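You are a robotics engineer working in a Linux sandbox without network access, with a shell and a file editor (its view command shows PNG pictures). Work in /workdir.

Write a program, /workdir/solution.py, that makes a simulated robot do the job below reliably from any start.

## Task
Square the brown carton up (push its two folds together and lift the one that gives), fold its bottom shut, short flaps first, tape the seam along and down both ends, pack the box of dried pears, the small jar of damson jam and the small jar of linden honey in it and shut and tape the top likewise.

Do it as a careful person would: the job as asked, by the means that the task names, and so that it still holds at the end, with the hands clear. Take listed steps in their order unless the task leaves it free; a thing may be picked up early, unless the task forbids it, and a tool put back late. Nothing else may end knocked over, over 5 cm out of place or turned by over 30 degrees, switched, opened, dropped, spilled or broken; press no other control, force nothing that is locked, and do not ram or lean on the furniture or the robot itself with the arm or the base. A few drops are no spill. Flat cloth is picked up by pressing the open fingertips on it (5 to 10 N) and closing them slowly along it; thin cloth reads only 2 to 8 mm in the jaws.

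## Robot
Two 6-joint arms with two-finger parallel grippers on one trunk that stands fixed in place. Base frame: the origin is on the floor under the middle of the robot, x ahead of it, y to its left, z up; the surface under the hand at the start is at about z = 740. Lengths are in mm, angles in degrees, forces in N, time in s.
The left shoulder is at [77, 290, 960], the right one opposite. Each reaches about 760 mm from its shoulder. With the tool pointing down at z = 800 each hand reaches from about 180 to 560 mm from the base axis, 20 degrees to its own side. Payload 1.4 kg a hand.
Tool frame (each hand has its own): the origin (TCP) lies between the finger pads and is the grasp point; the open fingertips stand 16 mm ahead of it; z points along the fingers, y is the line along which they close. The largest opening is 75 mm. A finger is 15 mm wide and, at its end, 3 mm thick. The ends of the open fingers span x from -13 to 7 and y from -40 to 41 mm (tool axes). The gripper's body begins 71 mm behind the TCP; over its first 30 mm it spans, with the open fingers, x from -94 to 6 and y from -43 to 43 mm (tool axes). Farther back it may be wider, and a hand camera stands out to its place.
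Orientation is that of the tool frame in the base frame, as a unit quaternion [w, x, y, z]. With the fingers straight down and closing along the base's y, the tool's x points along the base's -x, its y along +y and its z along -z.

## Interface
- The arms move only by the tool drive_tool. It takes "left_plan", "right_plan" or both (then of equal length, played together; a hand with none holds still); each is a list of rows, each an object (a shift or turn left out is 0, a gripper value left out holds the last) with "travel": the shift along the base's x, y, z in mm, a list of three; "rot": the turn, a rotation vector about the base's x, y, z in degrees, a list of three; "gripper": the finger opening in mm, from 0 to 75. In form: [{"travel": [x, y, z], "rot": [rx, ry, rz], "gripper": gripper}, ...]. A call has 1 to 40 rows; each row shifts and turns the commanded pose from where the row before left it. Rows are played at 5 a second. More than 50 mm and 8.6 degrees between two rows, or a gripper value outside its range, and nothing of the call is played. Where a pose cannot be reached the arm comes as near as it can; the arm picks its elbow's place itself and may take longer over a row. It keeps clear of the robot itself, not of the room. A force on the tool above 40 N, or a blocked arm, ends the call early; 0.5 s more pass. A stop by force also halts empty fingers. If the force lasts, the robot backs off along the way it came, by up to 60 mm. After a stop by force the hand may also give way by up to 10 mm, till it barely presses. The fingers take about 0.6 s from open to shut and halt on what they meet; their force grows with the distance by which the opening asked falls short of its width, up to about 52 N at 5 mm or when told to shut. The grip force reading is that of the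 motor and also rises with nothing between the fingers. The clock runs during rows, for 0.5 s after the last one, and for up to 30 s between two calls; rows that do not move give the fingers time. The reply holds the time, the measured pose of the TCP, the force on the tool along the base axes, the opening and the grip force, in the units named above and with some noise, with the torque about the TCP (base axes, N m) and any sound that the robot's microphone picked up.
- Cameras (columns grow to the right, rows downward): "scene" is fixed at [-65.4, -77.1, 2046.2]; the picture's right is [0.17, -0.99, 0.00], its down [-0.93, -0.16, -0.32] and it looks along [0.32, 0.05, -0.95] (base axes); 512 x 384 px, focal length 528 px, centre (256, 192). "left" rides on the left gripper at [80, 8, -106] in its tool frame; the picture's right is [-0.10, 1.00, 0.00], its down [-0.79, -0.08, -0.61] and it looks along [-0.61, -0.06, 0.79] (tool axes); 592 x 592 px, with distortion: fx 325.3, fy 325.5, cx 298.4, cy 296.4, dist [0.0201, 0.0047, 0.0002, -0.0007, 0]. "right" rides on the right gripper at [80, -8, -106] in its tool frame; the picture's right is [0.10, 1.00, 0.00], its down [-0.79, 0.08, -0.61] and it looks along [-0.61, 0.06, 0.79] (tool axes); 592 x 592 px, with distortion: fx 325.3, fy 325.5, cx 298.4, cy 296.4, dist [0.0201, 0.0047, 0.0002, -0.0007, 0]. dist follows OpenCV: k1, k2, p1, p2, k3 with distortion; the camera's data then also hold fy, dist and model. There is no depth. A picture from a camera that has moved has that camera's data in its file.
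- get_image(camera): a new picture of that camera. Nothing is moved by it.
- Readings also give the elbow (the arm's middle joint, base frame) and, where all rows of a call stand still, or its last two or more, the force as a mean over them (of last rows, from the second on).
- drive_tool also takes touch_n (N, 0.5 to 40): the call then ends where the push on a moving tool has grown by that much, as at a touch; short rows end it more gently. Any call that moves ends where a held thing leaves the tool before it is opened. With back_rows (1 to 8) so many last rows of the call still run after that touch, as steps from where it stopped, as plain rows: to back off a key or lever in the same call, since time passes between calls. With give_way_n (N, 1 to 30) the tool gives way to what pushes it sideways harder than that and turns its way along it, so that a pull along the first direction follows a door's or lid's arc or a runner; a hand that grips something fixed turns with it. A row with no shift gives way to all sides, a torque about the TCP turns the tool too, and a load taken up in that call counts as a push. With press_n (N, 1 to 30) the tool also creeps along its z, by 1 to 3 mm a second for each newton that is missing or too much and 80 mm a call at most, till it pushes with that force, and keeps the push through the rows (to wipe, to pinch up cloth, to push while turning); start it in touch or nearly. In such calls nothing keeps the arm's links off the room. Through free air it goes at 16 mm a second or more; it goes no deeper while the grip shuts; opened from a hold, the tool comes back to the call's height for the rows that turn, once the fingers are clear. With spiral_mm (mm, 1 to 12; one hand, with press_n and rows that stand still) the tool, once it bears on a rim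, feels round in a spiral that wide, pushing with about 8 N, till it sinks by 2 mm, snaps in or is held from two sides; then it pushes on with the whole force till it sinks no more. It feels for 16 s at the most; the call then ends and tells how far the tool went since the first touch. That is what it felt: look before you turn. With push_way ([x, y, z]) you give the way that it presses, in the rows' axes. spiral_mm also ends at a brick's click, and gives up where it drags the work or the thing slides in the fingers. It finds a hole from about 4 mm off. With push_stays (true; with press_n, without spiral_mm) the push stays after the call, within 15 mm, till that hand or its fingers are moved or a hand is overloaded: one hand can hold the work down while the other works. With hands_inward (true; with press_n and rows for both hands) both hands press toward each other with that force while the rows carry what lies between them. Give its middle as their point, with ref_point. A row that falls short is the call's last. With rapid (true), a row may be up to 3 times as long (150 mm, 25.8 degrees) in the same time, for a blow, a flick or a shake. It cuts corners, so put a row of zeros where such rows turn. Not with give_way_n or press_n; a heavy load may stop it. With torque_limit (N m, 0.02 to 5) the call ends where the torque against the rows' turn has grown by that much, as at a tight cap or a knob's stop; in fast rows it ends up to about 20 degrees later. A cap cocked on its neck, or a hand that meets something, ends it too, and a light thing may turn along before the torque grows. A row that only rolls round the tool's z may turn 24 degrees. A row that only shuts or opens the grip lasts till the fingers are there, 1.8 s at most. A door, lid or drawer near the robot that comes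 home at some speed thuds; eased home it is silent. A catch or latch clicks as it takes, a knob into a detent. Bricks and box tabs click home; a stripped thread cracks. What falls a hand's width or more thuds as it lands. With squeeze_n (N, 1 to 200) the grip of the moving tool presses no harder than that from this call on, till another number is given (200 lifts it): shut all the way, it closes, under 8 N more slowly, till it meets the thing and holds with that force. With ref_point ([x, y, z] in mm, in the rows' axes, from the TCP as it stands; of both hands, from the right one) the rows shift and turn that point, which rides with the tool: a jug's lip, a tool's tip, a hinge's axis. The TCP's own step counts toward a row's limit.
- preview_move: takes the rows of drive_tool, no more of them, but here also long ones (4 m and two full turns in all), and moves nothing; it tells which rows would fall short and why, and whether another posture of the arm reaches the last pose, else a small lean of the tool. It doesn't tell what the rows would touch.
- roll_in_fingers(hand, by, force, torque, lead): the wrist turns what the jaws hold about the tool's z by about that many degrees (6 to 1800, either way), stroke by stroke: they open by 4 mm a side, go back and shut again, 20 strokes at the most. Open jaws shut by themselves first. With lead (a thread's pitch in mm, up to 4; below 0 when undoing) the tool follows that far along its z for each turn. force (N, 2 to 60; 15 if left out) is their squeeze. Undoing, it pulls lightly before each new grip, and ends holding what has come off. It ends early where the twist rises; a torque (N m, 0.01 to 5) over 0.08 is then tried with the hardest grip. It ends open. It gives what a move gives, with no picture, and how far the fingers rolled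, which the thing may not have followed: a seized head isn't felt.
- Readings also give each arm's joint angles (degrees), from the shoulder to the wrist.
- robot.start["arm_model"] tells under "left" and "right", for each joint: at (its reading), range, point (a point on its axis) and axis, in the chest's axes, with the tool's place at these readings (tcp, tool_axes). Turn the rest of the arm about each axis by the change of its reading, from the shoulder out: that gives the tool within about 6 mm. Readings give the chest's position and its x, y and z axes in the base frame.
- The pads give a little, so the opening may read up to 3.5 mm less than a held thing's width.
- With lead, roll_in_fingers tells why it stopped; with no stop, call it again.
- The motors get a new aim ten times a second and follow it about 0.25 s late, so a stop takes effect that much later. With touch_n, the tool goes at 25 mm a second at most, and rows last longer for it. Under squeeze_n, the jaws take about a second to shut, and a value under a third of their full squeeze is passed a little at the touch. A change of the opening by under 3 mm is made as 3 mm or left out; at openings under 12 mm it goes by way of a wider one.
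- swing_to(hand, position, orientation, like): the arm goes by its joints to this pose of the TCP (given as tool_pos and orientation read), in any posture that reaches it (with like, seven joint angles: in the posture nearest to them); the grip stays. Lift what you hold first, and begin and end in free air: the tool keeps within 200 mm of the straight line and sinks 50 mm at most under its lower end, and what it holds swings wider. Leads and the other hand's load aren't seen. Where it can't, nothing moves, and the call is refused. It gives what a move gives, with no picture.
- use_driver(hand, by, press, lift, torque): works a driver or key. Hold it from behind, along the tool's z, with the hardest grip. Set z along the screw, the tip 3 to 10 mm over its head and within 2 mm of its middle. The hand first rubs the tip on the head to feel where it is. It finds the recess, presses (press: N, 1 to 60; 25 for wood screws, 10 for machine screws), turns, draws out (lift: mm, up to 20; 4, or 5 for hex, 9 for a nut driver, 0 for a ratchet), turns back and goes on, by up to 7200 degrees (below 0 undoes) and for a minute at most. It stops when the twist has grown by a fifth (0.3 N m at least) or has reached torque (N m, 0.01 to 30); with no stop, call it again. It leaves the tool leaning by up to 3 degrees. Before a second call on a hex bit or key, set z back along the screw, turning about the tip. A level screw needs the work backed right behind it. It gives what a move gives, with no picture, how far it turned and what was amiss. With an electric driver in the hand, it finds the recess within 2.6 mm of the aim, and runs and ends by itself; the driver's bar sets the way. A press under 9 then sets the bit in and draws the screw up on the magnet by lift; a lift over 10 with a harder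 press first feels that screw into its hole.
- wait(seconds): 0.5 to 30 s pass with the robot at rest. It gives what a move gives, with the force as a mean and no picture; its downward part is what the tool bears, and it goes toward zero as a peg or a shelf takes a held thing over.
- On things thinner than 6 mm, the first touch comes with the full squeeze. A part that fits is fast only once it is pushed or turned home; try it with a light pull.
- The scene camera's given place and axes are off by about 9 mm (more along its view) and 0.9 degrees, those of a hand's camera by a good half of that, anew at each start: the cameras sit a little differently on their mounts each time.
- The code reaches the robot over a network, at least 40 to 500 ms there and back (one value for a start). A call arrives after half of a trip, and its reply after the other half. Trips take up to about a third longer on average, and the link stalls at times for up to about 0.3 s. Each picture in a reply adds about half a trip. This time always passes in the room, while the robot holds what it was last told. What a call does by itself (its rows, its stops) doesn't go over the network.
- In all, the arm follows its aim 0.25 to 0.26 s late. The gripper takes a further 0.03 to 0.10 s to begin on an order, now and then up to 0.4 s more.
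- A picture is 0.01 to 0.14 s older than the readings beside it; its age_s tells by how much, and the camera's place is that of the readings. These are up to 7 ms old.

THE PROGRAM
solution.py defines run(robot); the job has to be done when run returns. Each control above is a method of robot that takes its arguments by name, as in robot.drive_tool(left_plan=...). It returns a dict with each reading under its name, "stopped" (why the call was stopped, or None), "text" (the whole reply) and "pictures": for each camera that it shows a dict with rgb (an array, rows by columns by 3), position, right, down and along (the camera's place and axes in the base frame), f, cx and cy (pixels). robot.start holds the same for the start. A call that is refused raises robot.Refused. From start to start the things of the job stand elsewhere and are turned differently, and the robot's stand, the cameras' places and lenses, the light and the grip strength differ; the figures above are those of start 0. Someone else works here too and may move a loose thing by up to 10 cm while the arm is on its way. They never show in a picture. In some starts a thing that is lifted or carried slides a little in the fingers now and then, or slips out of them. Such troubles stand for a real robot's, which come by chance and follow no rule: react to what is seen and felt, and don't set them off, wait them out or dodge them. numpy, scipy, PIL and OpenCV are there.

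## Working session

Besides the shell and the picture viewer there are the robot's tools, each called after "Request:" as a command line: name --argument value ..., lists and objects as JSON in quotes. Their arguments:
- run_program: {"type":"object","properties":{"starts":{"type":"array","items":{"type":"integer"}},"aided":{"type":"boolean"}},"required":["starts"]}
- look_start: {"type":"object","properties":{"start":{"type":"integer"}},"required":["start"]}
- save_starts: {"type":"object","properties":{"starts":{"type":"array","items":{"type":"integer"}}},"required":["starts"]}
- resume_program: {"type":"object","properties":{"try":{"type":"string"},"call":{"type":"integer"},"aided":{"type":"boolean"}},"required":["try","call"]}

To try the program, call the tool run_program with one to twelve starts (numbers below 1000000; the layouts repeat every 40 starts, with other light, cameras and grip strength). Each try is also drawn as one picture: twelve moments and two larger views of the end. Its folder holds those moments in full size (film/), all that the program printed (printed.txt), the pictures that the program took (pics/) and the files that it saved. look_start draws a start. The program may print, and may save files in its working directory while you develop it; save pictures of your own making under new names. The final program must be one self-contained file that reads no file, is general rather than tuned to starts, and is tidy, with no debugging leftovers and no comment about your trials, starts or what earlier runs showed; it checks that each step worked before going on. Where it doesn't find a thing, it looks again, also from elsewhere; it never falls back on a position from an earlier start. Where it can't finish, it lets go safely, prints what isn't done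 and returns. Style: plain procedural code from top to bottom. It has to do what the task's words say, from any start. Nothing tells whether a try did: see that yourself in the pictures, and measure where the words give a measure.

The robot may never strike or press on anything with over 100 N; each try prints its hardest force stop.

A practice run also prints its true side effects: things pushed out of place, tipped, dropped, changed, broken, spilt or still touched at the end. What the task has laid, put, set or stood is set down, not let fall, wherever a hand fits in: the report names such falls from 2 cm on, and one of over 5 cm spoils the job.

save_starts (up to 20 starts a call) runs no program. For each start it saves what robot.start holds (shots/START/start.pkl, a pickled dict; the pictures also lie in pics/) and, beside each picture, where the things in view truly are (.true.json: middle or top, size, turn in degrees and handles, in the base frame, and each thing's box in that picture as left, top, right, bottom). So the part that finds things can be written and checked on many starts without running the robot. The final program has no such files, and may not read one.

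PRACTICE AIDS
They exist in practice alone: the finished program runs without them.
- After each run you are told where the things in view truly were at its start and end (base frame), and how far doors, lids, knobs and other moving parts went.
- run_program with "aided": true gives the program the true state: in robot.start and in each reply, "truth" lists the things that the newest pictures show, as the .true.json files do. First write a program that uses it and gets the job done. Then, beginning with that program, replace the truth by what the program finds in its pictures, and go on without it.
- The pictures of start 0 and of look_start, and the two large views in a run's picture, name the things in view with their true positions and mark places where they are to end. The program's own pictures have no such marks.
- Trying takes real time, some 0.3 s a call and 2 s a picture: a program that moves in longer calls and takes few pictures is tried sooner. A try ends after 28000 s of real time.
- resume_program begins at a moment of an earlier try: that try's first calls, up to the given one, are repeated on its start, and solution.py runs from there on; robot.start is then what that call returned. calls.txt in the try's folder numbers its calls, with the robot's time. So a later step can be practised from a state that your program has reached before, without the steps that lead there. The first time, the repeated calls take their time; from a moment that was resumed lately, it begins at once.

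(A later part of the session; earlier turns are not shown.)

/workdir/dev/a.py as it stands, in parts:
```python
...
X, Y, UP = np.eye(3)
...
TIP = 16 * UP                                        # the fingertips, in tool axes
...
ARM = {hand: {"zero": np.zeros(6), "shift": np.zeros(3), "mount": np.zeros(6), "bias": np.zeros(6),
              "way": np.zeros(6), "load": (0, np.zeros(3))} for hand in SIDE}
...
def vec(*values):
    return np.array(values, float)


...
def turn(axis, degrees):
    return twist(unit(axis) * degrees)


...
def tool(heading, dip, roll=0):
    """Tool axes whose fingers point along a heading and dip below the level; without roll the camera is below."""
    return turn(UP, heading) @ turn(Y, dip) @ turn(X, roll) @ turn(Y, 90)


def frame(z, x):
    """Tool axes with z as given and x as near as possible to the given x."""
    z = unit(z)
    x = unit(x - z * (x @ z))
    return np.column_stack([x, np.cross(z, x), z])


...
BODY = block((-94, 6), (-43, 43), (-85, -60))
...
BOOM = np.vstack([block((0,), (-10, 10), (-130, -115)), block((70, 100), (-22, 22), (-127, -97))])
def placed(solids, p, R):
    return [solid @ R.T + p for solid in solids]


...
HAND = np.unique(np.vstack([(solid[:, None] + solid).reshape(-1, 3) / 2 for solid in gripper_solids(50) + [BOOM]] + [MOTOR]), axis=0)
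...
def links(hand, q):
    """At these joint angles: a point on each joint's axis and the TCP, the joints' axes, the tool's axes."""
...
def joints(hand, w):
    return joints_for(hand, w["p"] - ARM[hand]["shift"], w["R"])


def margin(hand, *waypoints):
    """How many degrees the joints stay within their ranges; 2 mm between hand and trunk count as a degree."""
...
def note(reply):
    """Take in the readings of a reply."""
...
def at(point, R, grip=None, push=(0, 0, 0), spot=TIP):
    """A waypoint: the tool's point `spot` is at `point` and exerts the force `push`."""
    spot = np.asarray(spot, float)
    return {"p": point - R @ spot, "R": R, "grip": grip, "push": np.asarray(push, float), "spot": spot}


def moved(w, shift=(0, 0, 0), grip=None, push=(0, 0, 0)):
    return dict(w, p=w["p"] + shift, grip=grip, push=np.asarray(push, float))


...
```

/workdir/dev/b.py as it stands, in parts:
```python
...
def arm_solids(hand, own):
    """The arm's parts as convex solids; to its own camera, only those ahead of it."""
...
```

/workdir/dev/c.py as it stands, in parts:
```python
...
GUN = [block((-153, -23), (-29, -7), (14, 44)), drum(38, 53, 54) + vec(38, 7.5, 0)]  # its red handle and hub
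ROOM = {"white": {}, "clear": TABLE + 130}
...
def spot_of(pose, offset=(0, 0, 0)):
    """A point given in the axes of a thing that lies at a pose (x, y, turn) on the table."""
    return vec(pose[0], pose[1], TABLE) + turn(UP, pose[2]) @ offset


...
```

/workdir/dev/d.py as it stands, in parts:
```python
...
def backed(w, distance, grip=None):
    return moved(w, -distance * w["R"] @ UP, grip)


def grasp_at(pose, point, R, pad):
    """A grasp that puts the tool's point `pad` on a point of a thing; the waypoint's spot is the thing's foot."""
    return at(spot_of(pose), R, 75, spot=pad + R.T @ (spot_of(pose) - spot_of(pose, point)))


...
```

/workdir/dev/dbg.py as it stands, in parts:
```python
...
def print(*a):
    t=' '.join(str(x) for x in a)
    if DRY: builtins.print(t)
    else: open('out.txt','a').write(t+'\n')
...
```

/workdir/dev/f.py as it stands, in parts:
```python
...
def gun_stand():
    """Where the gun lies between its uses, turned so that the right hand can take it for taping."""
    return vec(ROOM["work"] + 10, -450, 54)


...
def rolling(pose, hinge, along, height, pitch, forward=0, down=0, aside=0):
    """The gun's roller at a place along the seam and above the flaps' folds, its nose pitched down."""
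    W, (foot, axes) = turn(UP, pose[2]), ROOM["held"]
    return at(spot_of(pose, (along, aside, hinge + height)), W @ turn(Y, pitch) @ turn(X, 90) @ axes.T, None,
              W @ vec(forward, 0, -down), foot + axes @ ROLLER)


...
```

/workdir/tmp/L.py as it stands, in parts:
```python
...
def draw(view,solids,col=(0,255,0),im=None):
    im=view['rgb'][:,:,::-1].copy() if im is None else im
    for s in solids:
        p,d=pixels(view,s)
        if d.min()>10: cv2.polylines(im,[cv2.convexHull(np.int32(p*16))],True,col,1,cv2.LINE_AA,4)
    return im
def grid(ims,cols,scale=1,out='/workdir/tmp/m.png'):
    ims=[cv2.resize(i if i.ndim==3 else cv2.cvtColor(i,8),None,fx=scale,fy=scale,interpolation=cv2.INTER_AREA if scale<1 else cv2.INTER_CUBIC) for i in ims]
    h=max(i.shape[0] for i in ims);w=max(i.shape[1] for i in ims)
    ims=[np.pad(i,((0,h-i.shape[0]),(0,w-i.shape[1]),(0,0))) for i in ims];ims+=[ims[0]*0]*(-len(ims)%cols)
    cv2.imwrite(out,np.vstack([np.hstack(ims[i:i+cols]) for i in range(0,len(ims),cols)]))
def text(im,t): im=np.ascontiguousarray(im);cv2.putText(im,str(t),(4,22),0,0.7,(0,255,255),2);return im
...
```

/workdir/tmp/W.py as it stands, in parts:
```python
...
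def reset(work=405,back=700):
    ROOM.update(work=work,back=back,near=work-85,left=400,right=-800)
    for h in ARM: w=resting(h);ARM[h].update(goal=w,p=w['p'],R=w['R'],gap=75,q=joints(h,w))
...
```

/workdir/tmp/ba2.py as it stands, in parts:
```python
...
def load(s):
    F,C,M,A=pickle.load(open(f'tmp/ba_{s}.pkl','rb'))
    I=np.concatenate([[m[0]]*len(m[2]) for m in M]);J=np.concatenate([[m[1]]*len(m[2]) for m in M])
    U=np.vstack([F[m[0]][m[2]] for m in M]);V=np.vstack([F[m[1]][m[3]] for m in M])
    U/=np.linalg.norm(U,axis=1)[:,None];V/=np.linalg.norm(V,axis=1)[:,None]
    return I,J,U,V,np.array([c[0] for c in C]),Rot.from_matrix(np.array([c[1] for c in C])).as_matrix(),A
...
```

Request:
run_program --starts '[0,25,36,16,8,11]' --aided true

```text
start 0: the program ran to its end; ended at 690 s after 311 calls; force stops 0; side effects: none; picture: runs/076_start0/film.png
truly, at the start (base frame, mm): brown carton middle [322.0, -118.0, 742.0], turned -3.0 degrees; box of dried pears middle [477.0, 220.0, 770.0], turned 63.0 degrees; brown carton inside top [320.0, -163.0, 813.0], turned -3.0 degrees; small jar of damson jam middle [380.0, 163.0, 776.0], turned 171.0 degrees; small jar of linden honey middle [363.0, 263.0, 776.0], turned 80.0 degrees; brown carton left wall middle [292.0, -117.0, 748.0], turned to 2.0 degrees (shut 90.0, open 0.0); brown carton left top flap middle [296.0, -34.0, 748.0], turned to 0.0 degrees (shut 90.0, open 0.0); brown carton front top flap middle [326.0, -32.0, 742.0], turned to 0.0 degrees (shut 90.0, open 0.0); brown carton left bottom flap middle [288.0, -199.0, 748.0], turned to 0.0 degrees (shut 90.0, open 0.0); brown carton front bottom flap middle [318.0, -204.0, 742.0], turned to 0.0 degrees (shut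 90.0, open 0.0); brown carton back wall middle [462.0, -125.0, 751.0], turned to 178.0 degrees (shut 90.0, open 0.0); brown carton back top flap middle [466.0, -38.0, 751.0], turned to 0.0 degrees (shut 90.0, open 0.0); brown carton back bottom flap middle [458.0, -211.0, 751.0], turned to 0.0 degrees (shut 90.0, open 0.0); carton leaflet middle [696.0, -101.0, 873.0], turned -80.0 degrees; red tape gun middle [451.0, -459.0, 769.0], turned 10.0 degrees
truly, at the end (base frame, mm): brown carton middle [440.0, 0.0, 861.0], turned -82.0 degrees; box of dried pears middle [407.0, 399.0, 770.0], turned 90.0 degrees; small jar of damson jam middle [306.0, 402.0, 776.0], turned -143.0 degrees; small jar of linden honey middle [363.0, 263.0, 776.0], turned 80.0 degrees; brown carton left wall middle [496.0, 110.0, 861.0], turned to 88.9 degrees (shut 90.0, open 0.0); brown carton left bottom flap middle [501.0, 75.0, 910.0], turned to 87.6 degrees (shut 90.0, open 0.0); brown carton right wall middle [526.0, -91.0, 861.0], turned to 88.9 degrees (shut 90.0, open 0.0); brown carton right bottom flap middle [521.0, -56.0, 911.0], turned to 86.0 degrees (shut 90.0, open 0.0); brown carton left top flap middle [496.0, 109.0, 779.0], turned to 1.4 degrees (shut 90.0, open 0.0); brown carton front bottom flap middle [467.0, 4.0, 934.0], turned to 51.2 degrees (shut 90.0, open 0.0); brown carton right top flap middle [526.0, -92.0, 779.0], turned to -0.8 degrees (shut 90.0, open 0.0); red tape gun middle [378.0, 43.0, 769.0], turned -103.0 degrees; brown carton back bottom flap middle [564.0, 16.0, 942.0], turned to 31.1 degrees (shut 90.0, open 0.0); brown carton front top flap middle [439.0, 0.0, 775.0], turned to -0.5 degrees (shut 90.0, open 0.0)
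truly, parts that move: brown carton left wall turns from 90 (shut) to 0 (open) degrees: 2 at the start, 2 to 135 on the way, 88.9 at the end; brown carton left top flap turns from 90 (shut) to 0 (open) degrees: 0 at the start, 0 to 2.3 on the way, 1.4 at the end; brown carton front top flap turns from 90 (shut) to 0 (open) degrees: 0 at the start, -1.9 to 4.6 on the way, -0.5 at the end; brown carton left bottom flap turns from 90 (shut) to 0 (open) degrees: 0 at the start, -0.1 to 115.9 on the way, 87.6 at the end; brown carton front bottom flap turns from 90 (shut) to 0 (open) degrees: 0 at the start, -1.5 to 90.4 on the way, 51.2 at the end; brown carton back wall turns from 90 (shut) to 0 (open) degrees: 178 at the start, 45 to 178 on the way, 91.1 at the end; brown carton back top flap turns from 90 (shut) to 0 (open) degrees: 0 at the start, -0.6 to 19.2 on the way, 7 at the end; brown carton back bottom flap turns from 90 (shut) to 0 (open) degrees: 0 at the start, -6.4 to 56.4 on the way, 31.1 at the end

start 25: the program ran to its end; ended at 654 s after 347 calls; force stops 0; side effects: none; picture: runs/076_start25/film.png
truly, at the start (base frame, mm): brown carton middle [281.0, -49.0, 742.0], turned -80.0 degrees; box of dried pears middle [419.0, 227.0, 770.0], turned -57.0 degrees; brown carton inside top [237.0, -57.0, 813.0], turned -80.0 degrees; small jar of damson jam middle [308.0, 115.0, 776.0], turned 14.0 degrees; small jar of linden honey middle [267.0, 294.0, 776.0], turned -75.0 degrees; brown carton left wall middle [276.0, -20.0, 748.0], turned to 2.0 degrees (shut 90.0, open 0.0); brown carton left bottom flap middle [195.0, -34.0, 748.0], turned to 0.0 degrees (shut 90.0, open 0.0); brown carton front bottom flap middle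 [196.0, -64.0, 742.0], turned to 0.0 degrees (shut 90.0, open 0.0); brown carton left top flap middle [357.0, -5.0, 748.0], turned to 0.0 degrees (shut 90.0, open 0.0); brown carton front top flap middle [366.0, -34.0, 742.0], turned to 0.0 degrees (shut 90.0, open 0.0); brown carton back wall middle [305.0, -187.0, 751.0], turned to 178.0 degrees (shut 90.0, open 0.0); brown carton back bottom flap middle [220.0, -202.0, 751.0], turned to 0.0 degrees (shut 90.0, open 0.0); brown carton back top flap middle [391.0, -172.0, 751.0], turned to 0.0 degrees (shut 90.0, open 0.0); carton leaflet middle [642.0, -106.0, 873.0], turned -92.0 degrees; red tape gun middle [357.0, -406.0, 769.0], turned 22.0 degrees
truly, at the end (base frame, mm): brown carton middle [446.0, -175.0, 861.0], turned 8.0 degrees; box of dried pears middle [309.0, 288.0, 770.0], turned -18.0 degrees; brown carton inside top [437.0, -104.0, 906.0], turned 8.0 degrees; small jar of damson jam middle [400.0, 374.0, 776.0], turned 64.0 degrees; small jar of linden honey middle [300.0, 394.0, 776.0], turned -51.0 degrees; brown carton left bottom flap middle [375.0, -114.0, 908.0], turned to 90.0 degrees (shut 90.0, open 0.0); brown carton left wall middle [339.0, -117.0, 861.0], turned to 87.3 degrees (shut 90.0, open 0.0); brown carton front bottom flap middle [442.0, -140.0, 912.0], turned to 90.3 degrees (shut 90.0, open 0.0); red tape gun middle [307.0, -136.0, 789.0], turned 95.0 degrees; brown carton left top flap middle [340.0, -117.0, 779.0], turned to 1.0 degrees (shut 90.0, open 0.0); brown carton front top flap middle [446.0, -175.0, 775.0], turned to 0.1 degrees (shut 90.0, open 0.0); brown carton back bottom flap middle [438.0, -68.0, 912.0], turned to 89.6 degrees (shut 90.0, open 0.0); brown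 carton right bottom flap middle [505.0, -93.0, 908.0], turned to 90.0 degrees (shut 90.0, open 0.0); brown carton back wall middle [434.0, -32.0, 861.0], turned to 92.7 degrees (shut 90.0, open 0.0); brown carton right wall middle [541.0, -90.0, 861.0], turned to 87.3 degrees (shut 90.0, open 0.0); brown carton back top flap middle [434.0, -33.0, 775.0], turned to 0.7 degrees (shut 90.0, open 0.0)
truly, parts that move: brown carton left wall turns from 90 (shut) to 0 (open) degrees: 2 at the start, 2 to 135 on the way, 87.3 at the end; brown carton left bottom flap turns from 90 (shut) to 0 (open) degrees: 0 at the start, -1 to 110.4 on the way, 90 at the end; brown carton front bottom flap turns from 90 (shut) to 0 (open) degrees: 0 at the start, -2 to 90.3 on the way, 90.3 at the end; brown carton left top flap turns from 90 (shut) to 0 (open) degrees: 0 at the start, 0 to 2.2 on the way, 1 at the end; brown carton front top flap turns from 90 (shut) to 0 (open) degrees: 0 at the start, -2.5 to 2 on the way, 0.1 at the end; brown carton back wall turns from 90 (shut) to 0 (open) degrees: 178 at the start, 45 to 178 on the way, 92.7 at the end; brown carton back bottom flap turns from 90 (shut) to 0 (open) degrees: 0 at the start, -4.8 to 90.3 on the way, 89.6 at the end; brown carton back top flap turns from 90 (shut) to 0 (open) degrees: 0 at the start, 0 to 8.2 on the way, 0.7 at the end

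start 36: the program ran to its end; ended at 641 s after 327 calls; force stops 0; side effects: none; picture: runs/076_start36/film.png
truly, at the start (base frame, mm): brown carton middle [396.0, -208.0, 742.0], turned -76.0 degrees; box of dried pears middle [406.0, 32.0, 770.0], turned -81.0 degrees; brown carton inside top [352.0, -219.0, 813.0], turned -76.0 degrees; small jar of damson jam middle [570.0, -117.0, 776.0], turned -27.0 degrees; small jar of linden honey middle [272.0, 84.0, 776.0], turned 138.0 degrees; brown carton back bottom flap middle [345.0, -365.0, 751.0], turned to 0.0 degrees (shut 90.0, open 0.0); brown carton front bottom flap middle [312.0, -229.0, 742.0], turned to 0.0 degrees (shut 90.0, open 0.0); brown carton left bottom flap middle [308.0, -199.0, 748.0], turned to 0.0 degrees (shut 90.0, open 0.0); brown carton back wall middle [429.0, -344.0, 751.0], turned to 178.0 degrees (shut 90.0, open 0.0); brown carton left wall middle [389.0, -179.0, 748.0], turned to 2.0 degrees (shut 90.0, open 0.0); brown carton back top flap middle [513.0, -324.0, 751.0], turned to 0.0 degrees (shut 90.0, open 0.0); brown carton front top flap middle [480.0, -188.0, 742.0], turned to 0.0 degrees (shut 90.0, open 0.0); brown carton left top flap middle [469.0, -160.0, 748.0], turned to 0.0 degrees (shut 90.0, open 0.0); red tape gun middle [403.0, -588.0, 769.0], turned -12.0 degrees; carton leaflet middle [778.0, -313.0, 873.0], turned -93.0 degrees
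truly, at the end (base frame, mm): brown carton middle [590.0, 10.0, 861.0], turned 49.0 degrees; box of dried pears middle [396.0, 294.0, 770.0], turned -104.0 degrees; brown carton inside top [536.0, 57.0, 906.0], turned 49.0 degrees; small jar of damson jam middle [516.0, 327.0, 776.0], turned -14.0 degrees; small jar of linden honey middle [297.0, 323.0, 776.0], turned -170.0 degrees; brown carton back wall middle [486.0, 109.0, 861.0], turned to 92.7 degrees (shut 90.0, open 0.0); brown carton back bottom flap middle [513.0, 86.0, 912.0], turned to 89.9 degrees (shut 90.0, open 0.0); brown carton back top flap middle [487.0, 109.0, 775.0], turned to 1.4 degrees (shut 90.0, open 0.0); red tape gun middle [212.0, 14.0, 781.0], turned 27.0 degrees; brown carton right bottom flap middle [580.0, 111.0, 908.0], turned to 90.0 degrees (shut 90.0, open 0.0); brown carton left wall middle [472.0, -17.0, 861.0], turned to 87.3 degrees (shut 90.0, open 0.0); brown carton right wall middle [605.0, 137.0, 861.0], turned to 87.3 degrees (shut 90.0, open 0.0); brown carton left bottom flap middle [496.0, 9.0, 908.0], turned to 90.0 degrees (shut 90.0, open 0.0); brown carton front bottom flap middle [563.0, 34.0, 912.0], turned to 90.3 degrees (shut 90.0, open 0.0); brown carton left top flap middle [472.0, -17.0, 779.0], turned to 0.0 degrees (shut 90.0, open 0.0)
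truly, parts that move: brown carton back bottom flap turns from 90 (shut) to 0 (open) degrees: 0 at the start, -8.5 to 90.3 on the way, 89.9 at the end; brown carton front bottom flap turns from 90 (shut) to 0 (open) degrees: 0 at the start, -1.5 to 90.4 on the way, 90.3 at the end; brown carton left bottom flap turns from 90 (shut) to 0 (open) degrees: 0 at the start, 0 to 118.1 on the way, 90 at the end; brown carton back wall turns from 90 (shut) to 0 (open) degrees: 178 at the start, 45 to 178 on the way, 92.7 at the end; brown carton left wall turns from 90 (shut) to 0 (open) degrees: 2 at the start, 2 to 135 on the way, 87.3 at the end; brown carton back top flap turns from 90 (shut) to 0 (open) degrees: 0 at the start, -0.1 to 6.7 on the way, 1.4 at the end; brown carton front top flap turns from 90 (shut) to 0 (open) degrees: 0 at the start, 0 to 2.9 on the way, 0.7 at the end; brown carton left top flap turns from 90 (shut) to 0 (open) degrees: 0 at the start, 0 to 0 on the way, 0 at the end

start 16: the program ran to its end; ended at 597 s after 330 calls; force stops 0; side effects: none; picture: runs/076_start16/film.png
truly, at the start (base frame, mm): box of dried pears middle [673.0, 39.0, 770.0], turned -23.0 degrees; brown carton inside top [541.0, -253.0, 813.0], turned -128.0 degrees; small jar of damson jam middle [499.0, -45.0, 776.0], turned 69.0 degrees; small jar of linden honey middle [589.0, -78.0, 776.0], turned -34.0 degrees; brown carton back bottom flap middle [422.0, -338.0, 751.0], turned to 0.0 degrees (shut 90.0, open 0.0); brown carton right bottom flap middle [406.0, -364.0, 744.0], turned to -0.0 degrees (shut 90.0, open 0.0); brown carton front bottom flap middle [508.0, -228.0, 742.0], turned to 0.0 degrees (shut 90.0, open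 0.0); brown carton left bottom flap middle [529.0, -206.0, 748.0], turned to 0.0 degrees (shut 90.0, open 0.0); brown carton back wall middle [490.0, -391.0, 751.0], turned to 178.0 degrees (shut 90.0, open 0.0); brown carton left wall middle [594.0, -257.0, 748.0], turned to 2.0 degrees (shut 90.0, open 0.0); brown carton back top flap middle [558.0, -444.0, 751.0], turned to 0.0 degrees (shut 90.0, open 0.0); brown carton front top flap middle [644.0, -334.0, 742.0], turned to 0.0 degrees (shut 90.0, open 0.0); brown carton left top flap middle [659.0, -308.0, 748.0], turned to 0.0 degrees (shut 90.0, open 0.0)
truly, at the end (base frame, mm): box of dried pears middle [673.0, 39.0, 770.0], turned -23.0 degrees; brown carton inside top [541.0, -253.0, 813.0], turned -128.0 degrees; small jar of damson jam middle [499.0, -45.0, 776.0], turned 69.0 degrees; small jar of linden honey middle [589.0, -78.0, 776.0], turned -34.0 degrees; brown carton right bottom flap middle [406.0, -364.0, 744.0], turned to -0.0 degrees (shut 90.0, open 0.0); brown carton back bottom flap middle [422.0, -338.0, 751.0], turned to 0.0 degrees (shut 90.0, open 0.0); brown carton right wall middle [471.0, -415.0, 744.0], turned to 2.0 degrees (shut 90.0, open 0.0); brown carton back wall middle [490.0, -391.0, 751.0], turned to 178.0 degrees (shut 90.0, open 0.0); brown carton front bottom flap middle [508.0, -228.0, 742.0], turned to 0.0 degrees (shut 90.0, open 0.0); brown carton left bottom flap middle [529.0, -206.0, 748.0], turned to 0.0 degrees (shut 90.0, open 0.0); brown carton back top flap middle [558.0, -444.0, 751.0], turned to 0.0 degrees (shut 90.0, open 0.0); brown carton left wall middle [594.0, -257.0, 748.0], turned to 2.0 degrees (shut 90.0, open 0.0); folded green t-shirt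 middle [527.0, 590.0, 771.0], turned -89.0 degrees; folded blue t-shirt middle [530.0, 594.0, 750.0], turned -91.0 degrees; brown carton front top flap middle [644.0, -334.0, 742.0], turned to 0.0 degrees (shut 90.0, open 0.0); brown carton left top flap middle [659.0, -308.0, 748.0], turned to 0.0 degrees (shut 90.0, open 0.0)
truly, parts that move: brown carton back bottom flap turns from 90 (shut) to 0 (open) degrees: 0 at the start, 0 to 0 on the way, 0 at the end; brown carton right bottom flap turns from 90 (shut) to 0 (open) degrees: -0 at the start, -0 to -0 on the way, -0 at the end; brown carton front bottom flap turns from 90 (shut) to 0 (open) degrees: 0 at the start, 0 to 0 on the way, 0 at the end; brown carton left bottom flap turns from 90 (shut) to 0 (open) degrees: 0 at the start, 0 to 0 on the way, 0 at the end; brown carton back wall turns from 90 (shut) to 0 (open) degrees: 178 at the start, 178 to 178 on the way, 178 at the end; brown carton left wall turns from 90 (shut) to 0 (open) degrees: 2 at the start, 2 to 2 on the way, 2 at the end; brown carton back top flap turns from 90 (shut) to 0 (open) degrees: 0 at the start, 0 to 0 on the way, 0 at the end; brown carton front top flap turns from 90 (shut) to 0 (open) degrees: 0 at the start, 0 to 0 on the way, 0 at the end

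start 8: the program ran to its end; ended at 635 s after 334 calls; force stops 0; side effects: parcel gun on the floor; picture: runs/076_start8/film.png
truly, at the start (base frame, mm): brown carton middle [440.0, -29.0, 742.0], turned -86.0 degrees; box of dried pears middle [616.0, 217.0, 770.0], turned 36.0 degrees; brown carton inside top [396.0, -32.0, 813.0], turned -86.0 degrees; small jar of damson jam middle [384.0, 267.0, 776.0], turned -138.0 degrees; small jar of linden honey middle [500.0, 174.0, 776.0], turned -139.0 degrees; brown carton left bottom flap middle [356.0, -4.0, 748.0], turned to 0.0 degrees (shut 90.0, open 0.0); brown carton front bottom flap middle [354.0, -34.0, 742.0], turned to 0.0 degrees (shut 90.0, open 0.0); brown carton back bottom flap middle [363.0, -174.0, 751.0], turned to 0.0 degrees (shut 90.0, open 0.0); brown carton left wall middle [438.0, 1.0, 748.0], turned to 2.0 degrees (shut 90.0, open 0.0); brown carton back wall middle [449.0, -168.0, 751.0], turned to 178.0 degrees (shut 90.0, open 0.0); brown carton left top flap middle [521.0, 6.0, 748.0], turned to 0.0 degrees (shut 90.0, open 0.0); brown carton front top flap middle [526.0, -23.0, 742.0], turned to 0.0 degrees (shut 90.0, open 0.0); brown carton back top flap middle [535.0, -163.0, 751.0], turned to 0.0 degrees (shut 90.0, open 0.0)
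truly, at the end (base frame, mm): brown carton middle [471.0, -102.0, 861.0], turned -5.0 degrees; box of dried pears middle [474.0, 332.0, 770.0], turned 79.0 degrees; brown carton inside top [477.0, -30.0, 906.0], turned -5.0 degrees; small jar of damson jam middle [384.0, 267.0, 776.0], turned -138.0 degrees; small jar of linden honey middle [412.0, 398.0, 776.0], turned -107.0 degrees; brown carton front bottom flap middle [474.0, -66.0, 912.0], turned to 90.3 degrees (shut 90.0, open 0.0); brown carton left bottom flap middle [414.0, -26.0, 908.0], turned to 90.0 degrees (shut 90.0, open 0.0); brown carton left wall middle [379.0, -21.0, 861.0], turned to 87.3 degrees (shut 90.0, open 0.0); brown carton front top flap middle [471.0, -101.0, 775.0], turned to 0.8 degrees (shut 90.0, open 0.0); brown carton back wall middle [490.0, 41.0, 861.0], turned to 92.7 degrees (shut 90.0, open 0.0); brown carton left top flap middle [380.0, -21.0, 779.0], turned to 1.2 degrees (shut 90.0, open 0.0); brown carton back bottom flap middle [487.0, 5.0, 912.0], turned to 90.3 degrees (shut 90.0, open 0.0); brown carton right bottom flap middle [547.0, -34.0, 908.0], turned to 90.0 degrees (shut 90.0, open 0.0); brown carton back top flap middle [490.0, 40.0, 775.0], turned to 1.1 degrees (shut 90.0, open 0.0); brown carton right wall middle [582.0, -39.0, 861.0], turned to 87.3 degrees (shut 90.0, open 0.0)
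truly, parts that move: brown carton left bottom flap turns from 90 (shut) to 0 (open) degrees: 0 at the start, -0.7 to 117.4 on the way, 90 at the end; brown carton front bottom flap turns from 90 (shut) to 0 (open) degrees: 0 at the start, -1.5 to 90.3 on the way, 90.3 at the end; brown carton back bottom flap turns from 90 (shut) to 0 (open) degrees: 0 at the start, -5.1 to 90.3 on the way, 90.3 at the end; brown carton left wall turns from 90 (shut) to 0 (open) degrees: 2 at the start, 2 to 135 on the way, 87.3 at the end; brown carton back wall turns from 90 (shut) to 0 (open) degrees: 178 at the start, 45 to 178 on the way, 92.7 at the end; brown carton left top flap turns from 90 (shut) to 0 (open) degrees: 0 at the start, 0 to 3 on the way, 1.2 at the end; brown carton front top flap turns from 90 (shut) to 0 (open) degrees: 0 at the start, -1 to 3.1 on the way, 0.8 at the end; brown carton back top flap turns from 90 (shut) to 0 (open) degrees: 0 at the start, -0.5 to 6.1 on the way, 1.1 at the end

start 11: the program ran to its end; ended at 729 s after 373 calls; force stops 0; side effects: none; picture: runs/076_start11/film.png
truly, at the start (base frame, mm): brown carton middle [354.0, -98.0, 742.0], turned -139.0 degrees; box of dried pears middle [453.0, 167.0, 770.0], turned 57.0 degrees; brown carton inside top [325.0, -64.0, 813.0], turned -139.0 degrees; small jar of damson jam middle [347.0, 149.0, 776.0], turned -115.0 degrees; small jar of linden honey middle [240.0, 175.0, 776.0], turned -166.0 degrees; brown carton back bottom flap middle [192.0, -124.0, 751.0], turned to 0.0 degrees (shut 90.0, open 0.0); brown carton front bottom flap middle [298.0, -32.0, 742.0], turned to 0.0 degrees (shut 90.0, open 0.0); brown carton left bottom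 flap middle [323.0, -16.0, 748.0], turned to 0.0 degrees (shut 90.0, open 0.0); brown carton back wall middle [249.0, -189.0, 751.0], turned to 178.0 degrees (shut 90.0, open 0.0); brown carton left wall middle [377.0, -78.0, 748.0], turned to 2.0 degrees (shut 90.0, open 0.0); brown carton back top flap middle [305.0, -255.0, 751.0], turned to 0.0 degrees (shut 90.0, open 0.0); brown carton front top flap middle [411.0, -163.0, 742.0], turned to 0.0 degrees (shut 90.0, open 0.0); brown carton left top flap middle [431.0, -140.0, 748.0], turned to 0.0 degrees (shut 90.0, open 0.0); brown carton right top flap middle [280.0, -271.0, 744.0], turned to -0.0 degrees (shut 90.0, open 0.0); red tape gun middle [372.0, -410.0, 769.0], turned 23.0 degrees
truly, at the end (base frame, mm): brown carton middle [370.0, -214.0, 861.0], turned -37.0 degrees; box of dried pears middle [304.0, 280.0, 770.0], turned 11.0 degrees; brown carton inside top [413.0, -157.0, 906.0], turned -37.0 degrees; small jar of damson jam middle [397.0, 375.0, 776.0], turned -75.0 degrees; small jar of linden honey middle [294.0, 398.0, 776.0], turned -107.0 degrees; brown carton front bottom flap middle [392.0, -185.0, 912.0], turned to 90.2 degrees (shut 90.0, open 0.0); brown carton right bottom flap middle [470.0, -197.0, 908.0], turned to 89.9 degrees (shut 90.0, open 0.0); brown carton left bottom flap middle [362.0, -120.0, 908.0], turned to 89.9 degrees (shut 90.0, open 0.0); brown carton front top flap middle [371.0, -213.0, 775.0], turned to 1.7 degrees (shut 90.0, open 0.0); brown carton back bottom flap middle [440.0, -131.0, 912.0], turned to 89.6 degrees (shut 90.0, open 0.0); brown carton right wall middle [498.0, -219.0, 861.0], turned to 87.2 degrees (shut 90.0, open 0.0); brown carton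 left wall middle [335.0, -97.0, 861.0], turned to 87.2 degrees (shut 90.0, open 0.0); brown carton right top flap middle [497.0, -219.0, 779.0], turned to 0.8 degrees (shut 90.0, open 0.0); brown carton back wall middle [462.0, -103.0, 861.0], turned to 92.8 degrees (shut 90.0, open 0.0); brown carton left top flap middle [335.0, -98.0, 779.0], turned to 1.1 degrees (shut 90.0, open 0.0); brown carton back top flap middle [462.0, -102.0, 775.0], turned to -1.3 degrees (shut 90.0, open 0.0)
truly, parts that move: brown carton back bottom flap turns from 90 (shut) to 0 (open) degrees: 0 at the start, -7 to 90.3 on the way, 89.6 at the end; brown carton front bottom flap turns from 90 (shut) to 0 (open) degrees: 0 at the start, -1.6 to 90.3 on the way, 90.2 at the end; brown carton left bottom flap turns from 90 (shut) to 0 (open) degrees: 0 at the start, -0.1 to 110.6 on the way, 89.9 at the end; brown carton back wall turns from 90 (shut) to 0 (open) degrees: 178 at the start, 45.7 to 178 on the way, 92.8 at the end; brown carton left wall turns from 90 (shut) to 0 (open) degrees: 2 at the start, 2 to 134.3 on the way, 87.2 at the end; brown carton back top flap turns from 90 (shut) to 0 (open) degrees: 0 at the start, -1.3 to 8.9 on the way, -1.3 at the end; brown carton front top flap turns from 90 (shut) to 0 (open) degrees: 0 at the start, 0 to 3 on the way, 1.7 at the end; brown carton left top flap turns from 90 (shut) to 0 (open) degrees: 0 at the start, 0 to 3 on the way, 1.1 at the end
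```

```bash
cd /workdir; cat > ss.sh <<'E'
# short status of a batch
cd /workdir; n=${1:-$(ls runs | tail -1 | cut -c1-3)}; for d in runs/${n}_*; do echo "== $d $(grep MARK $d/out.txt | awk '{printf "%s@%s ",$2,$4}')"; grep -E "^Trouble|FAILED|ALL DONE|^END|^run line|could not be drawn" $d/out.txt | cut -c1-${W:-150} | uniq -c | cut -c7-; done
E
chmod +x ss.sh; ./ss.sh
```

```text
== runs/076_start0 m0@46 m1@78 m2@122 m3@207 
1 Trouble in taping the bottom: a move was stopped (right hand out of reach, approached as far as the arm can: row 6 (row 6: the arm would meet the othe
1 The right hand could not be drawn back: a move was stopped (right hand out of reach, approached as far as the arm can: row 1 (row 1: the arm would mee
1 Trouble in taping the bottom: a move was stopped (left hand out of reach, approached as far as the arm can: row 12 (row 12: joint 4 at its end (1 is a
1 Trouble in taping the bottom: the tape gun is out of reach.
1 FAILED taping the bottom
1 END call 311 t=689 cpu=35
== runs/076_start11 m0@44 m1@93 m2@175 m3@272 
1 Trouble in squaring the carton up: a move was stopped (stopped in row 19 (right hand): the arm was blocked (hand on something outside); the commanded 
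1 Trouble in taping the bottom: a move was stopped (right hand out of reach, approached as far as the arm can: row 2 (row 2: the arm would meet the othe
1 The right hand could not be drawn back: a move was stopped (right hand out of reach, approached as far as the arm can: row 1 (row 1: the arm would mee
1 Trouble in taping the bottom: the tape gun is out of reach.
1 Trouble in taping the bottom: the tape gun could not be brought to its place.
1 FAILED taping the bottom
1 END call 373 t=728 cpu=37
== runs/076_start16 
3 Trouble in finding the things: the carton, the tape gun or a thing to be packed was not found.
1 FAILED finding the things
1 END call 330 t=596 cpu=147
== runs/076_start25 m0@44 m1@89 m2@154 m3@247 
1 Trouble in squaring the carton up: the right hand cannot reach [239. -23. 903.].
1 Trouble in squaring the carton up: the right hand cannot reach [239. -22. 903.].
1 Trouble in taping the bottom: a move was stopped (right hand out of reach, approached as far as the arm can: row 3 (row 3: the arm would meet the othe
1 The right hand could not be drawn back: a move was stopped (right hand out of reach, approached as far as the arm can: row 1 (row 1: the arm would mee
1 Trouble in taping the bottom: a move was stopped (right hand out of reach, approached as far as the arm can: row 28 (row 28: joint 4 at its end (1 is 
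1 Trouble in taping the bottom: the tape gun is out of reach.
1 FAILED taping the bottom
1 END call 347 t=653 cpu=34
== runs/076_start36 m0@44 m1@90 m2@137 m3@221 
1 Trouble in taping the bottom: a move was stopped (right hand out of reach, approached as far as the arm can: row 3 (row 3: the arm would meet the othe
1 The right hand could not be drawn back: a move was stopped (right hand out of reach, approached as far as the arm can: row 1 (row 1: the arm would mee
1 Trouble in taping the bottom: the tape gun is out of reach.
1 Trouble in taping the bottom: the tape gun could not be brought to its place.
1 FAILED taping the bottom
1 END call 327 t=640 cpu=33
== runs/076_start8 m0@42 m1@83 m2@144 m3@234 
1 Trouble in taping the bottom: a move was stopped (right hand out of reach, approached as far as the arm can: row 3 (row 3: the arm would meet the othe
1 The right hand could not be drawn back: a move was stopped (right hand out of reach, approached as far as the arm can: row 1 (row 1: the arm would mee
1 Trouble in taping the bottom: a move was stopped (left hand out of reach, approached as far as the arm can: row 12 (row 12: joint 4 at its end (1 is a
1 Trouble in taping the bottom: the tape gun is out of reach.
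1 FAILED taping the bottom
1 END call 334 t=635 cpu=36
```

```bash
cd /workdir; for s in 0 8 11 25 36; do echo "== $s"; sed -n '/MARK m3/,/^Trouble/p' runs/076_start$s/out.txt | grep -E "held|end|seam|standing|MARK" | cut -c1-135; done; grep -h -A1 -m1 "^Trouble in tap" runs/076_start{0,8}/out.txt | cut -c1-330
```

```text
== 0
MARK m3 call 207 t=472 C[361, -106, 861] y-65 t90 Kb8 fb51 lb87 rb86 lw88
227 standing [428 -76 -65  89] 0.99 err [1.2 0.2 0. ] 
243 held L e-1,2,-1 F2,0,19 g55 R e-6,2,-3 F2,-1,-3 g22 C[360, -105, 861] y-65 t90 Kb8 fb90 lb90 rb90 lw88
251 end 1 0 [122.7   1.4  -3.3] L e-2,1,-1 F0,0,18 g55 R e2,-2,5 F-3,1,-6 g22 C[360, -106, 861] y-65 t90 Kb8 fb90 lb90 rb90 ft2 lw88
255 end 1 0 [121.6  -0.2  -6.8] L e-2,0,-1 F0,1,18 g55 R e1,-2,1 F-3,1,-6 g22 C[359, -106, 861] y-65 t90 Kb8 fb90 lb90 rb90 ft2 lw88
259 end 1 0 [121.   -1.3  -5.4] L e-3,0,-1 F-1,2,18 g55 R e-1,-1,3 F-4,1,-5 g22 C[359, -106, 861] y-65 t90 Kb8 fb90 lb90 rb90 ft3 lw89
== 8
MARK m3 call 234 t=450 C[351, -125, 861] y-54 t90 Kb52 fb52 lb88 rb88 lw87
258 standing [411 -84 -53  86] 0.96 err [-0.1  1.7  0.7] 
274 held L e2,1,0 F0,0,19 g54 R e-4,0,-2 F1,-2,-4 g22 C[350, -126, 861] y-54 t90 Kb88 fb90 lb90 rb90 lw87
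282 end 1 2 [114.5  -1.8  -2.2] L e3,1,0 F0,1,19 g54 R e-5,3,6 F-3,2,-5 g22 C[350, -126, 861] y-54 t90 Kb89 fb90 lb90 rb90 lw87
294 seam 14 16 [-94.1  -2.   18.4] L e-3,4,-2 F-1,1,22 g0 R e-3,0,-2 F0,-1,-6 g22 C[350, -126, 861] y-54 t90 Kb90 fb90 lb90 rb90 lw87
== 11
MARK m3 call 272 t=540 C[364, -110, 861] y-55 t90 Kb52 fb52 lb88 rb88 lw87
293 standing [428 -73 -55  87] 0.97 err [ 3.1 -1.  -0.2] 
316 held L e5,3,1 F1,-2,13 g54 R e3,-4,-5 F2,-2,-3 g22 C[365, -109, 861] y-56 t90 Kb88 fb90 lb89 rb89 lw87
324 end 1 2 [119.3  -1.   -8.1] L e5,2,0 F0,1,16 g54 R e-1,0,0 F-4,1,-4 g22 C[365, -109, 861] y-56 t90 Kb89 fb90 lb90 rb90 lw87
== 25
MARK m3 call 247 t=467 C[327, -112, 861] y-59 t90 Kb52 fb52 lb88 rb88 lw87
268 standing [390 -78 -59  87] 0.99 err [-0.4 -0.   0.5] 
286 held L e2,0,2 F0,0,18 g54 R e-1,2,-3 F2,-1,-3 g22 C[326, -112, 861] y-59 t90 Kb88 fb90 lb90 rb90 lw87
293 end 1 2 [120.8   0.2  -7.4] L e1,0,2 F0,0,17 g54 R e1,-1,1 F-2,0,-5 g22 C[326, -112, 861] y-59 t90 Kb89 fb90 lb90 rb90 lw87
== 36
MARK m3 call 221 t=452 C[361, -124, 861] y-53 t90 Kb52 fb52 lb88 rb88 lw87
244 standing [420 -84 -53  88] 0.95 err [-0.4 -0.5  0.5] 
265 held L e2,0,1 F1,1,18 g54 R e-9,4,-5 F3,-3,-4 g22 C[360, -125, 861] y-53 t90 Kb87 fb90 lb90 rb90 lw87
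273 end 1 2 [123.1  -1.4 -10.2] L e2,0,1 F0,0,18 g55 R e1,-3,-2 F-3,0,-4 g22 C[360, -125, 861] y-53 t90 Kb87 fb90 lb90 rb90 lw87
285 seam 14 18 [-106.6    1.5   18.8] L e-3,3,-1 F-2,1,21 g0 R e-8,12,-1 F0,-1,-4 g22 C[361, -124, 861] y-53 t90 Kb89 fb90 lb90 rb90 lw
Trouble in taping the bottom: a move was stopped (right hand out of reach, approached as far as the arm can: row 6 (row 6: the arm would meet the other arm; short by 8.0 mm and 0.0 degrees)).
270 tape line 1424 tape_seam line 1387 roll line 1363 <genexpr> line 1363 L e0,0,0 F-2,-3,19 g0 R e0,0,0 F0,-6,3 g22 C[399, -69, 870] y-73 t95 Kb56 fb90 lb90 rb90 Kt17 lw89
--
Trouble in taping the bottom: a move was stopped (right hand out of reach, approached as far as the arm can: row 3 (row 3: the arm would meet the other arm; short by 6.0 mm and 0.0 degrees)).
296 tape line 1424 tape_seam line 1389 roll line 1363 <genexpr> line 1363 L e0,0,0 F1,1,21 g0 R e0,0,0 F-1,-4,-3 g22 C[350, -126, 861] y-54 t90 Kb90 fb90 lb90 rb90 lw87
```

```bash
cd /workdir/tmp && cat > t33.py <<'E'
from W import *
ims=[]
def dist(A,B):
    d,i=cKDTree(A).query(B);j=d.argmin();return d[j]
for run in sorted(glob.glob('../runs/076*'))+glob.glob('../runs/075*')+glob.glob('../runs/069*'):
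    LOG=pickle.load(open(run+'/log.pkl','rb'))
    for n,name,r,A in LOG:
        if 'meet the other' in r.get('text','') or ('075' in run and n in(320,324,326)) or ('069' in run and n==319):
            ARM.update(A);note(r);parts={}
            for h in ARM:
                P,_,R=links(h,ARM[h]['motors']);p=P[-1]
                parts[h]={'upper':np.linspace(P[1],P[2],20),'fore':np.linspace(P[2],P[3],20),'w4':np.linspace(P[3],P[4],8),'w5':np.linspace(P[4],P[5],8),'body':BODY@R.T+p,'boom':BOOM@R.T+p}
            D=sorted((round(dist(a,b)),'L'+i,'R'+j) for i,a in parts['left'].items() for j,b in parts['right'].items())[:3]
            print(run[8:],n,ARM['left']['motors'].round(),ARM['right']['motors'].round(),D)
            if '076' in run:
                v={'rgb':np.full((400,480,3),255,np.uint8),'place':vec(260,-30,1e4),'axes':np.column_stack([-Y,-X,-UP]),'f':0.6e4,'centre':vec(240,200)}
                im=draw(v,arm_solids('left',False),(200,0,0));im=draw(v,arm_solids('right',False),(0,0,200),im);ims.append(text(im,run[-7:]));break
grid(ims[:4],4,0.9)
E
python3 t33.py; sed -n '/MARK m2/,/MARK m3/p' ../runs/076_start0/out.txt | cut -c1-140 | tail -14
```

```text
076_start0 270 [ 27.  44.  60.  58.  45. -36.] [ 75.  31. 117. -63. 141. -77.] [(71, 'Lupper', 'Rbody'), (76, 'Lfore', 'Rbody'), (124, 'Lboom', 'Rbody')]
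076_start11 336 [ 26.  36.  75.  45.  51. -27.] [ 82.  26. 120. -56. 136. -73.] [(62, 'Lupper', 'Rbody'), (102, 'Lfore', 'Rbody'), (132, 'Lupper', 'Rw5')]
076_start25 305 [ 28.  32.  82.  42.  50. -26.] [ 86.  29. 117. -56. 142. -73.] [(57, 'Lupper', 'Rbody'), (112, 'Lfore', 'Rbody'), (125, 'Lupper', 'Rw5')]
076_start36 287 [ 30.  32.  82.  36.  57. -18.] [ 87.  29. 119. -59. 140. -69.] [(60, 'Lupper', 'Rbody'), (121, 'Lfore', 'Rbody'), (126, 'Lupper', 'Rw5')]
076_start8 296 [ 28.  33.  81.  42.  53. -18.] [ 85.  29. 117. -51. 144. -72.] [(61, 'Lupper', 'Rbody'), (123, 'Lfore', 'Rbody'), (130, 'Lupper', 'Rw5')]
075_start4 320 [ 26.  28.  89.  32.  53. -16.] [ 86.  25. 127. -60. 131. -77.] [(87, 'Lupper', 'Rbody'), (156, 'Lbody', 'Rboom'), (159, 'Lboom', 'Rboom')]
075_start4 324 [ 26.  28.  89.  32.  53. -16.] [ 84.  33. 130. -70. 129. -73.] [(110, 'Lupper', 'Rbody'), (145, 'Lboom', 'Rbody'), (150, 'Lbody', 'Rboom')]
075_start4 326 [ 26.  28.  89.  32.  53. -16.] [ 79.   4. 142. -55. 124. -76.] [(156, 'Lfore', 'Rbody'), (157, 'Lupper', 'Rbody'), (160, 'Lbody', 'Rboom')]
069_start4 319 [ 27.  32.  83.  35.  54. -16.] [ 86.  22. 118. -42. 140. -63.] [(65, 'Lupper', 'Rbody'), (104, 'Lfore', 'Rbody'), (133, 'Lupper', 'Rw5')]
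159 shifted L e0,1,0 F2,0,1 g75 R e2,0,1 F3,2,1 g3 C[352, -113, 861] y-58 t90 lb29 rb29 lw86
165 standing [417 -80 -58  87] 0.98 err [ 1.4 -0.5 -0.2] 
168 shorts L e0,3,-1 F1,-1,4 g72 R e3,-4,5 F0,-2,7 g0 C[353, -113, 861] y-59 t90 lb114 rb106 lw87
173 rolled L e-2,1,-2 F1,3,12 g5 R e-3,-2,0 F0,1,1 g0 C[350, -116, 862] y-57 t90 Kb46 lb100 rb96 ft2 lw87
177 beside L e-2,1,-2 F-1,3,9 g5 R e0,-1,2 F1,0,2 g0 C[349, -116, 862] y-57 t90 Kb47 lb99 rb96 ft3 lw87
185 pushed -33.16182705897069 8.3 L e-1,0,-1 F4,1,3 g5 R e-2,-4,-8 F-1,-1,7 g0 C[354, -116, 862] y-56 t90 Kb41 fb62 lb95 rb88 lw87
191 pushed 29.623349975968026 4.5 L e-3,-3,0 F2,0,4 g4 R e-2,-1,-1 F3,0,5 g0 C[349, -119, 861] y-57 t90 Kb40 fb84 lb95 rb89 lw87
192 right shut L e-2,-2,-1 F2,0,2 g4 R e-1,-1,0 F2,0,10 g0 C[349, -119, 861] y-57 t90 Kb40 fb90 lb95 rb90 lw87
193 out L e3,0,16 F2,2,10 g3 R e0,-1,0 F2,0,8 g0 C[353, -109, 861] y-66 t90 fb90 lb90 rb90 ft4 lw89
   ! 194 stopped in row 7 (left hand): the held thing left the tool; the commanded pose is now the measured one
199 pushed -55.79280839169633 1.0 L e-2,3,-2 F0,1,2 g0 R e1,0,0 F1,1,8 g0 C[355, -109, 861] y-66 t90 Kb10 fb90 lb89 rb89 ft3 lw89
200 left shut L e-3,5,-10 F-1,1,9 g0 R e1,0,0 F3,1,7 g0 C[355, -109, 861] y-66 t90 Kb8 fb90 lb103 rb90 ft3 lw89
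206 standing [428 -76 -65  89] 0.98 err [1.  0.7 0.1] 
MARK m3 call 207 t=472 C[361, -106, 861] y-65 t90 Kb8 fb51 lb87 rb86 lw88
```

View /workdir/tmp/m.png

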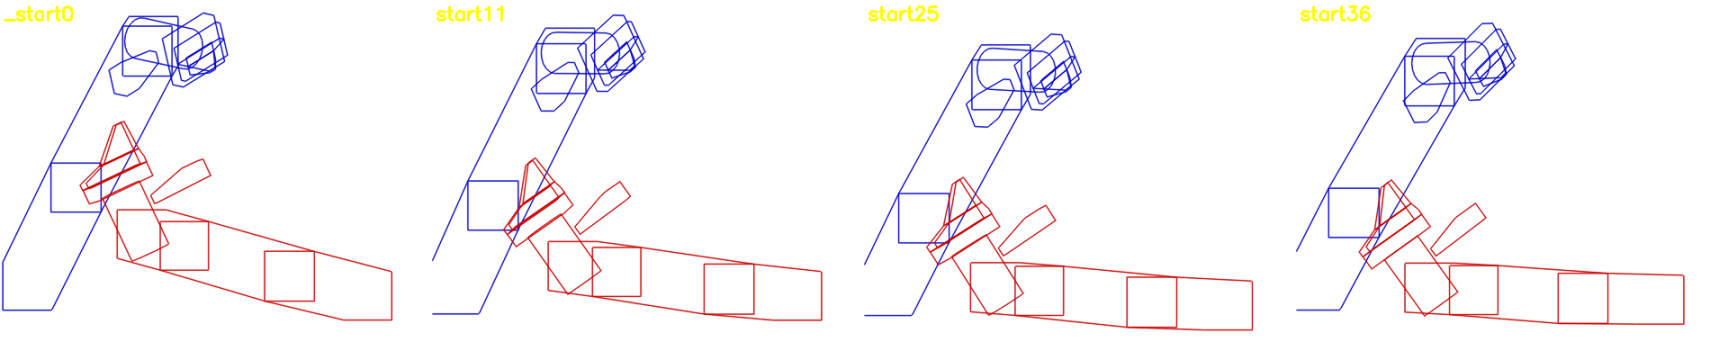

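```bash
cd /workdir/tmp && cat > t34.py <<'E'
from W import *
import L
def key(work,y,psi,tilt,u,h,low0):
    reset(work,work+142);p=vec(work,y,psi);ROOM['gun']=gs=gun_stand();nose=turn(UP,gs[2])@X
    g=grasp_at(gs,vec(u,-18,7),frame(nose*np.tan(np.radians(tilt))-UP,nose),TIP);ROOM['held']=(g['spot'],g['R'].T@turn(UP,gs[2]))
    low,last=(next((pitch for pitch in range(low0,36,2) if margin("right",rolling(p,h,-130,d,pitch))>1),36) for d in(-9,-42))
    R=[rolling(p,h,*s) for s in((150,-30,104),(116,-44,108),(28,16,98),(22,16,60),(22,16,35),(0,16,low),(-90,16,low),(-108,25,low),(-125,10,low),(-116,-42,last),(-132,-35,last),(-130,25,low))]
    le=at(spot_of(p,(-40,56,h+9)),tool(psi-33,45,-30));lf=[at(spot_of(p,(-35,0,h+z)),tool(psi,54)) for z in(8,62)]
    P=links('left',joints('left',le))[0];up=np.linspace(P[1],P[2],15);du=999;dm=999;dg=999
    for w in R[6:]:
        du=min(du,cKDTree(up).query(HAND@w['R'].T+w['p'])[0].min());Q=links('right',joints('right',w))[0];dm=min(dm,np.hypot(Q[3:5,0]+30,(np.abs(Q[3:5,1])-40).clip(0)).min()-30)
        dg=min(dg,cKDTree(up).query(placed(placed(GUN[:1],*ROOM['held']),w['p'],w['R'])[0])[0].min())
    return margin('left',le,*lf),margin('right',*R[:6]),margin('right',*R[6:]),du,dg,dm,-last,margin('right',g,backed(g,60),moved(g,150*UP))
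if __name__=='__main__':
  print('L Rfar Rnear upper gunupper mastx -last pick')
  for work in(385,425):
   for h in(171,105):
    for y,dpsi,tilt in((-80,0,1),(-120,0,1),(-80,0,-10),(-120,0,-10),(-120,-5,-10),(-140,-5,-10)):
      psi=np.interp(work,(380,435),(-64,-54))+dpsi
      M=np.array([key(work+dx,y+dy,psi+da,tilt,-60,h,14) for dx in(-9,9) for dy in(-9,9) for da in(-4,4)]);print(work,h,y,round(psi),tilt,M.min(0).round().astype(int))
E
python3 t34.py
```

```text
L Rfar Rnear upper gunupper mastx -last pick
385 171 -80 -63 1 [ 31  25   1   3  24  58 -24  22]
385 171 -120 -63 1 [ 23  22   3   6  36  54 -20  22]
385 171 -80 -63 -10 [ 31  16   1   5  32  64 -18  20]
385 171 -120 -63 -10 [ 23  13   3   5  36  64 -18  20]
385 171 -120 -68 -10 [  9  14   3   3  42  79 -16  20]
385 171 -140 -68 -10 [ -1  13   3   2  40  79 -16  20]
385 105 -80 -63 1 [ 42  17  -6  17  48  75 -36  22]
385 105 -120 -63 1 [ 34  14  -6  28  57  74 -36  22]
385 105 -80 -63 -10 [ 42  -6  -2  26  46  77 -36  20]
385 105 -120 -63 -10 [ 34  -6  -5  36  59  77 -36  20]
385 105 -120 -68 -10 [ 24  -8  -1  19  56  87 -36  20]
385 105 -140 -68 -10 [ 18  -8  -4  18  59  86 -36  20]
425 171 -80 -56 1 [ 28  23   3   3  36  65 -16  18]
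425 171 -120 -56 1 [ 19  21   3  11  38  65 -16  18]
425 171 -80 -56 -10 [ 28  15   1  11  36  78 -16  16]
425 171 -120 -56 -10 [ 19  13   1  31  38  78 -16  16]
425 171 -120 -61 -10 [  3  14   3   5  39  90 -16  16]
425 171 -140 -61 -10 [-11  13   3   8  18  89 -16  16]
425 105 -80 -56 1 [ 39  13   3  28  59  79 -36  18]
425 105 -120 -56 1 [ 31   9   3  38  68  79 -36  18]
425 105 -80 -56 -10 [ 39   1  -2  40  58  89 -36  16]
425 105 -120 -56 -10 [ 31   0  -8  57  60  88 -36  16]
425 105 -120 -61 -10 [ 20  -1  -4  28  56  97 -36  16]
425 105 -140 -61 -10 [ 14  -1  -7  33  46  97 -36  16]
```

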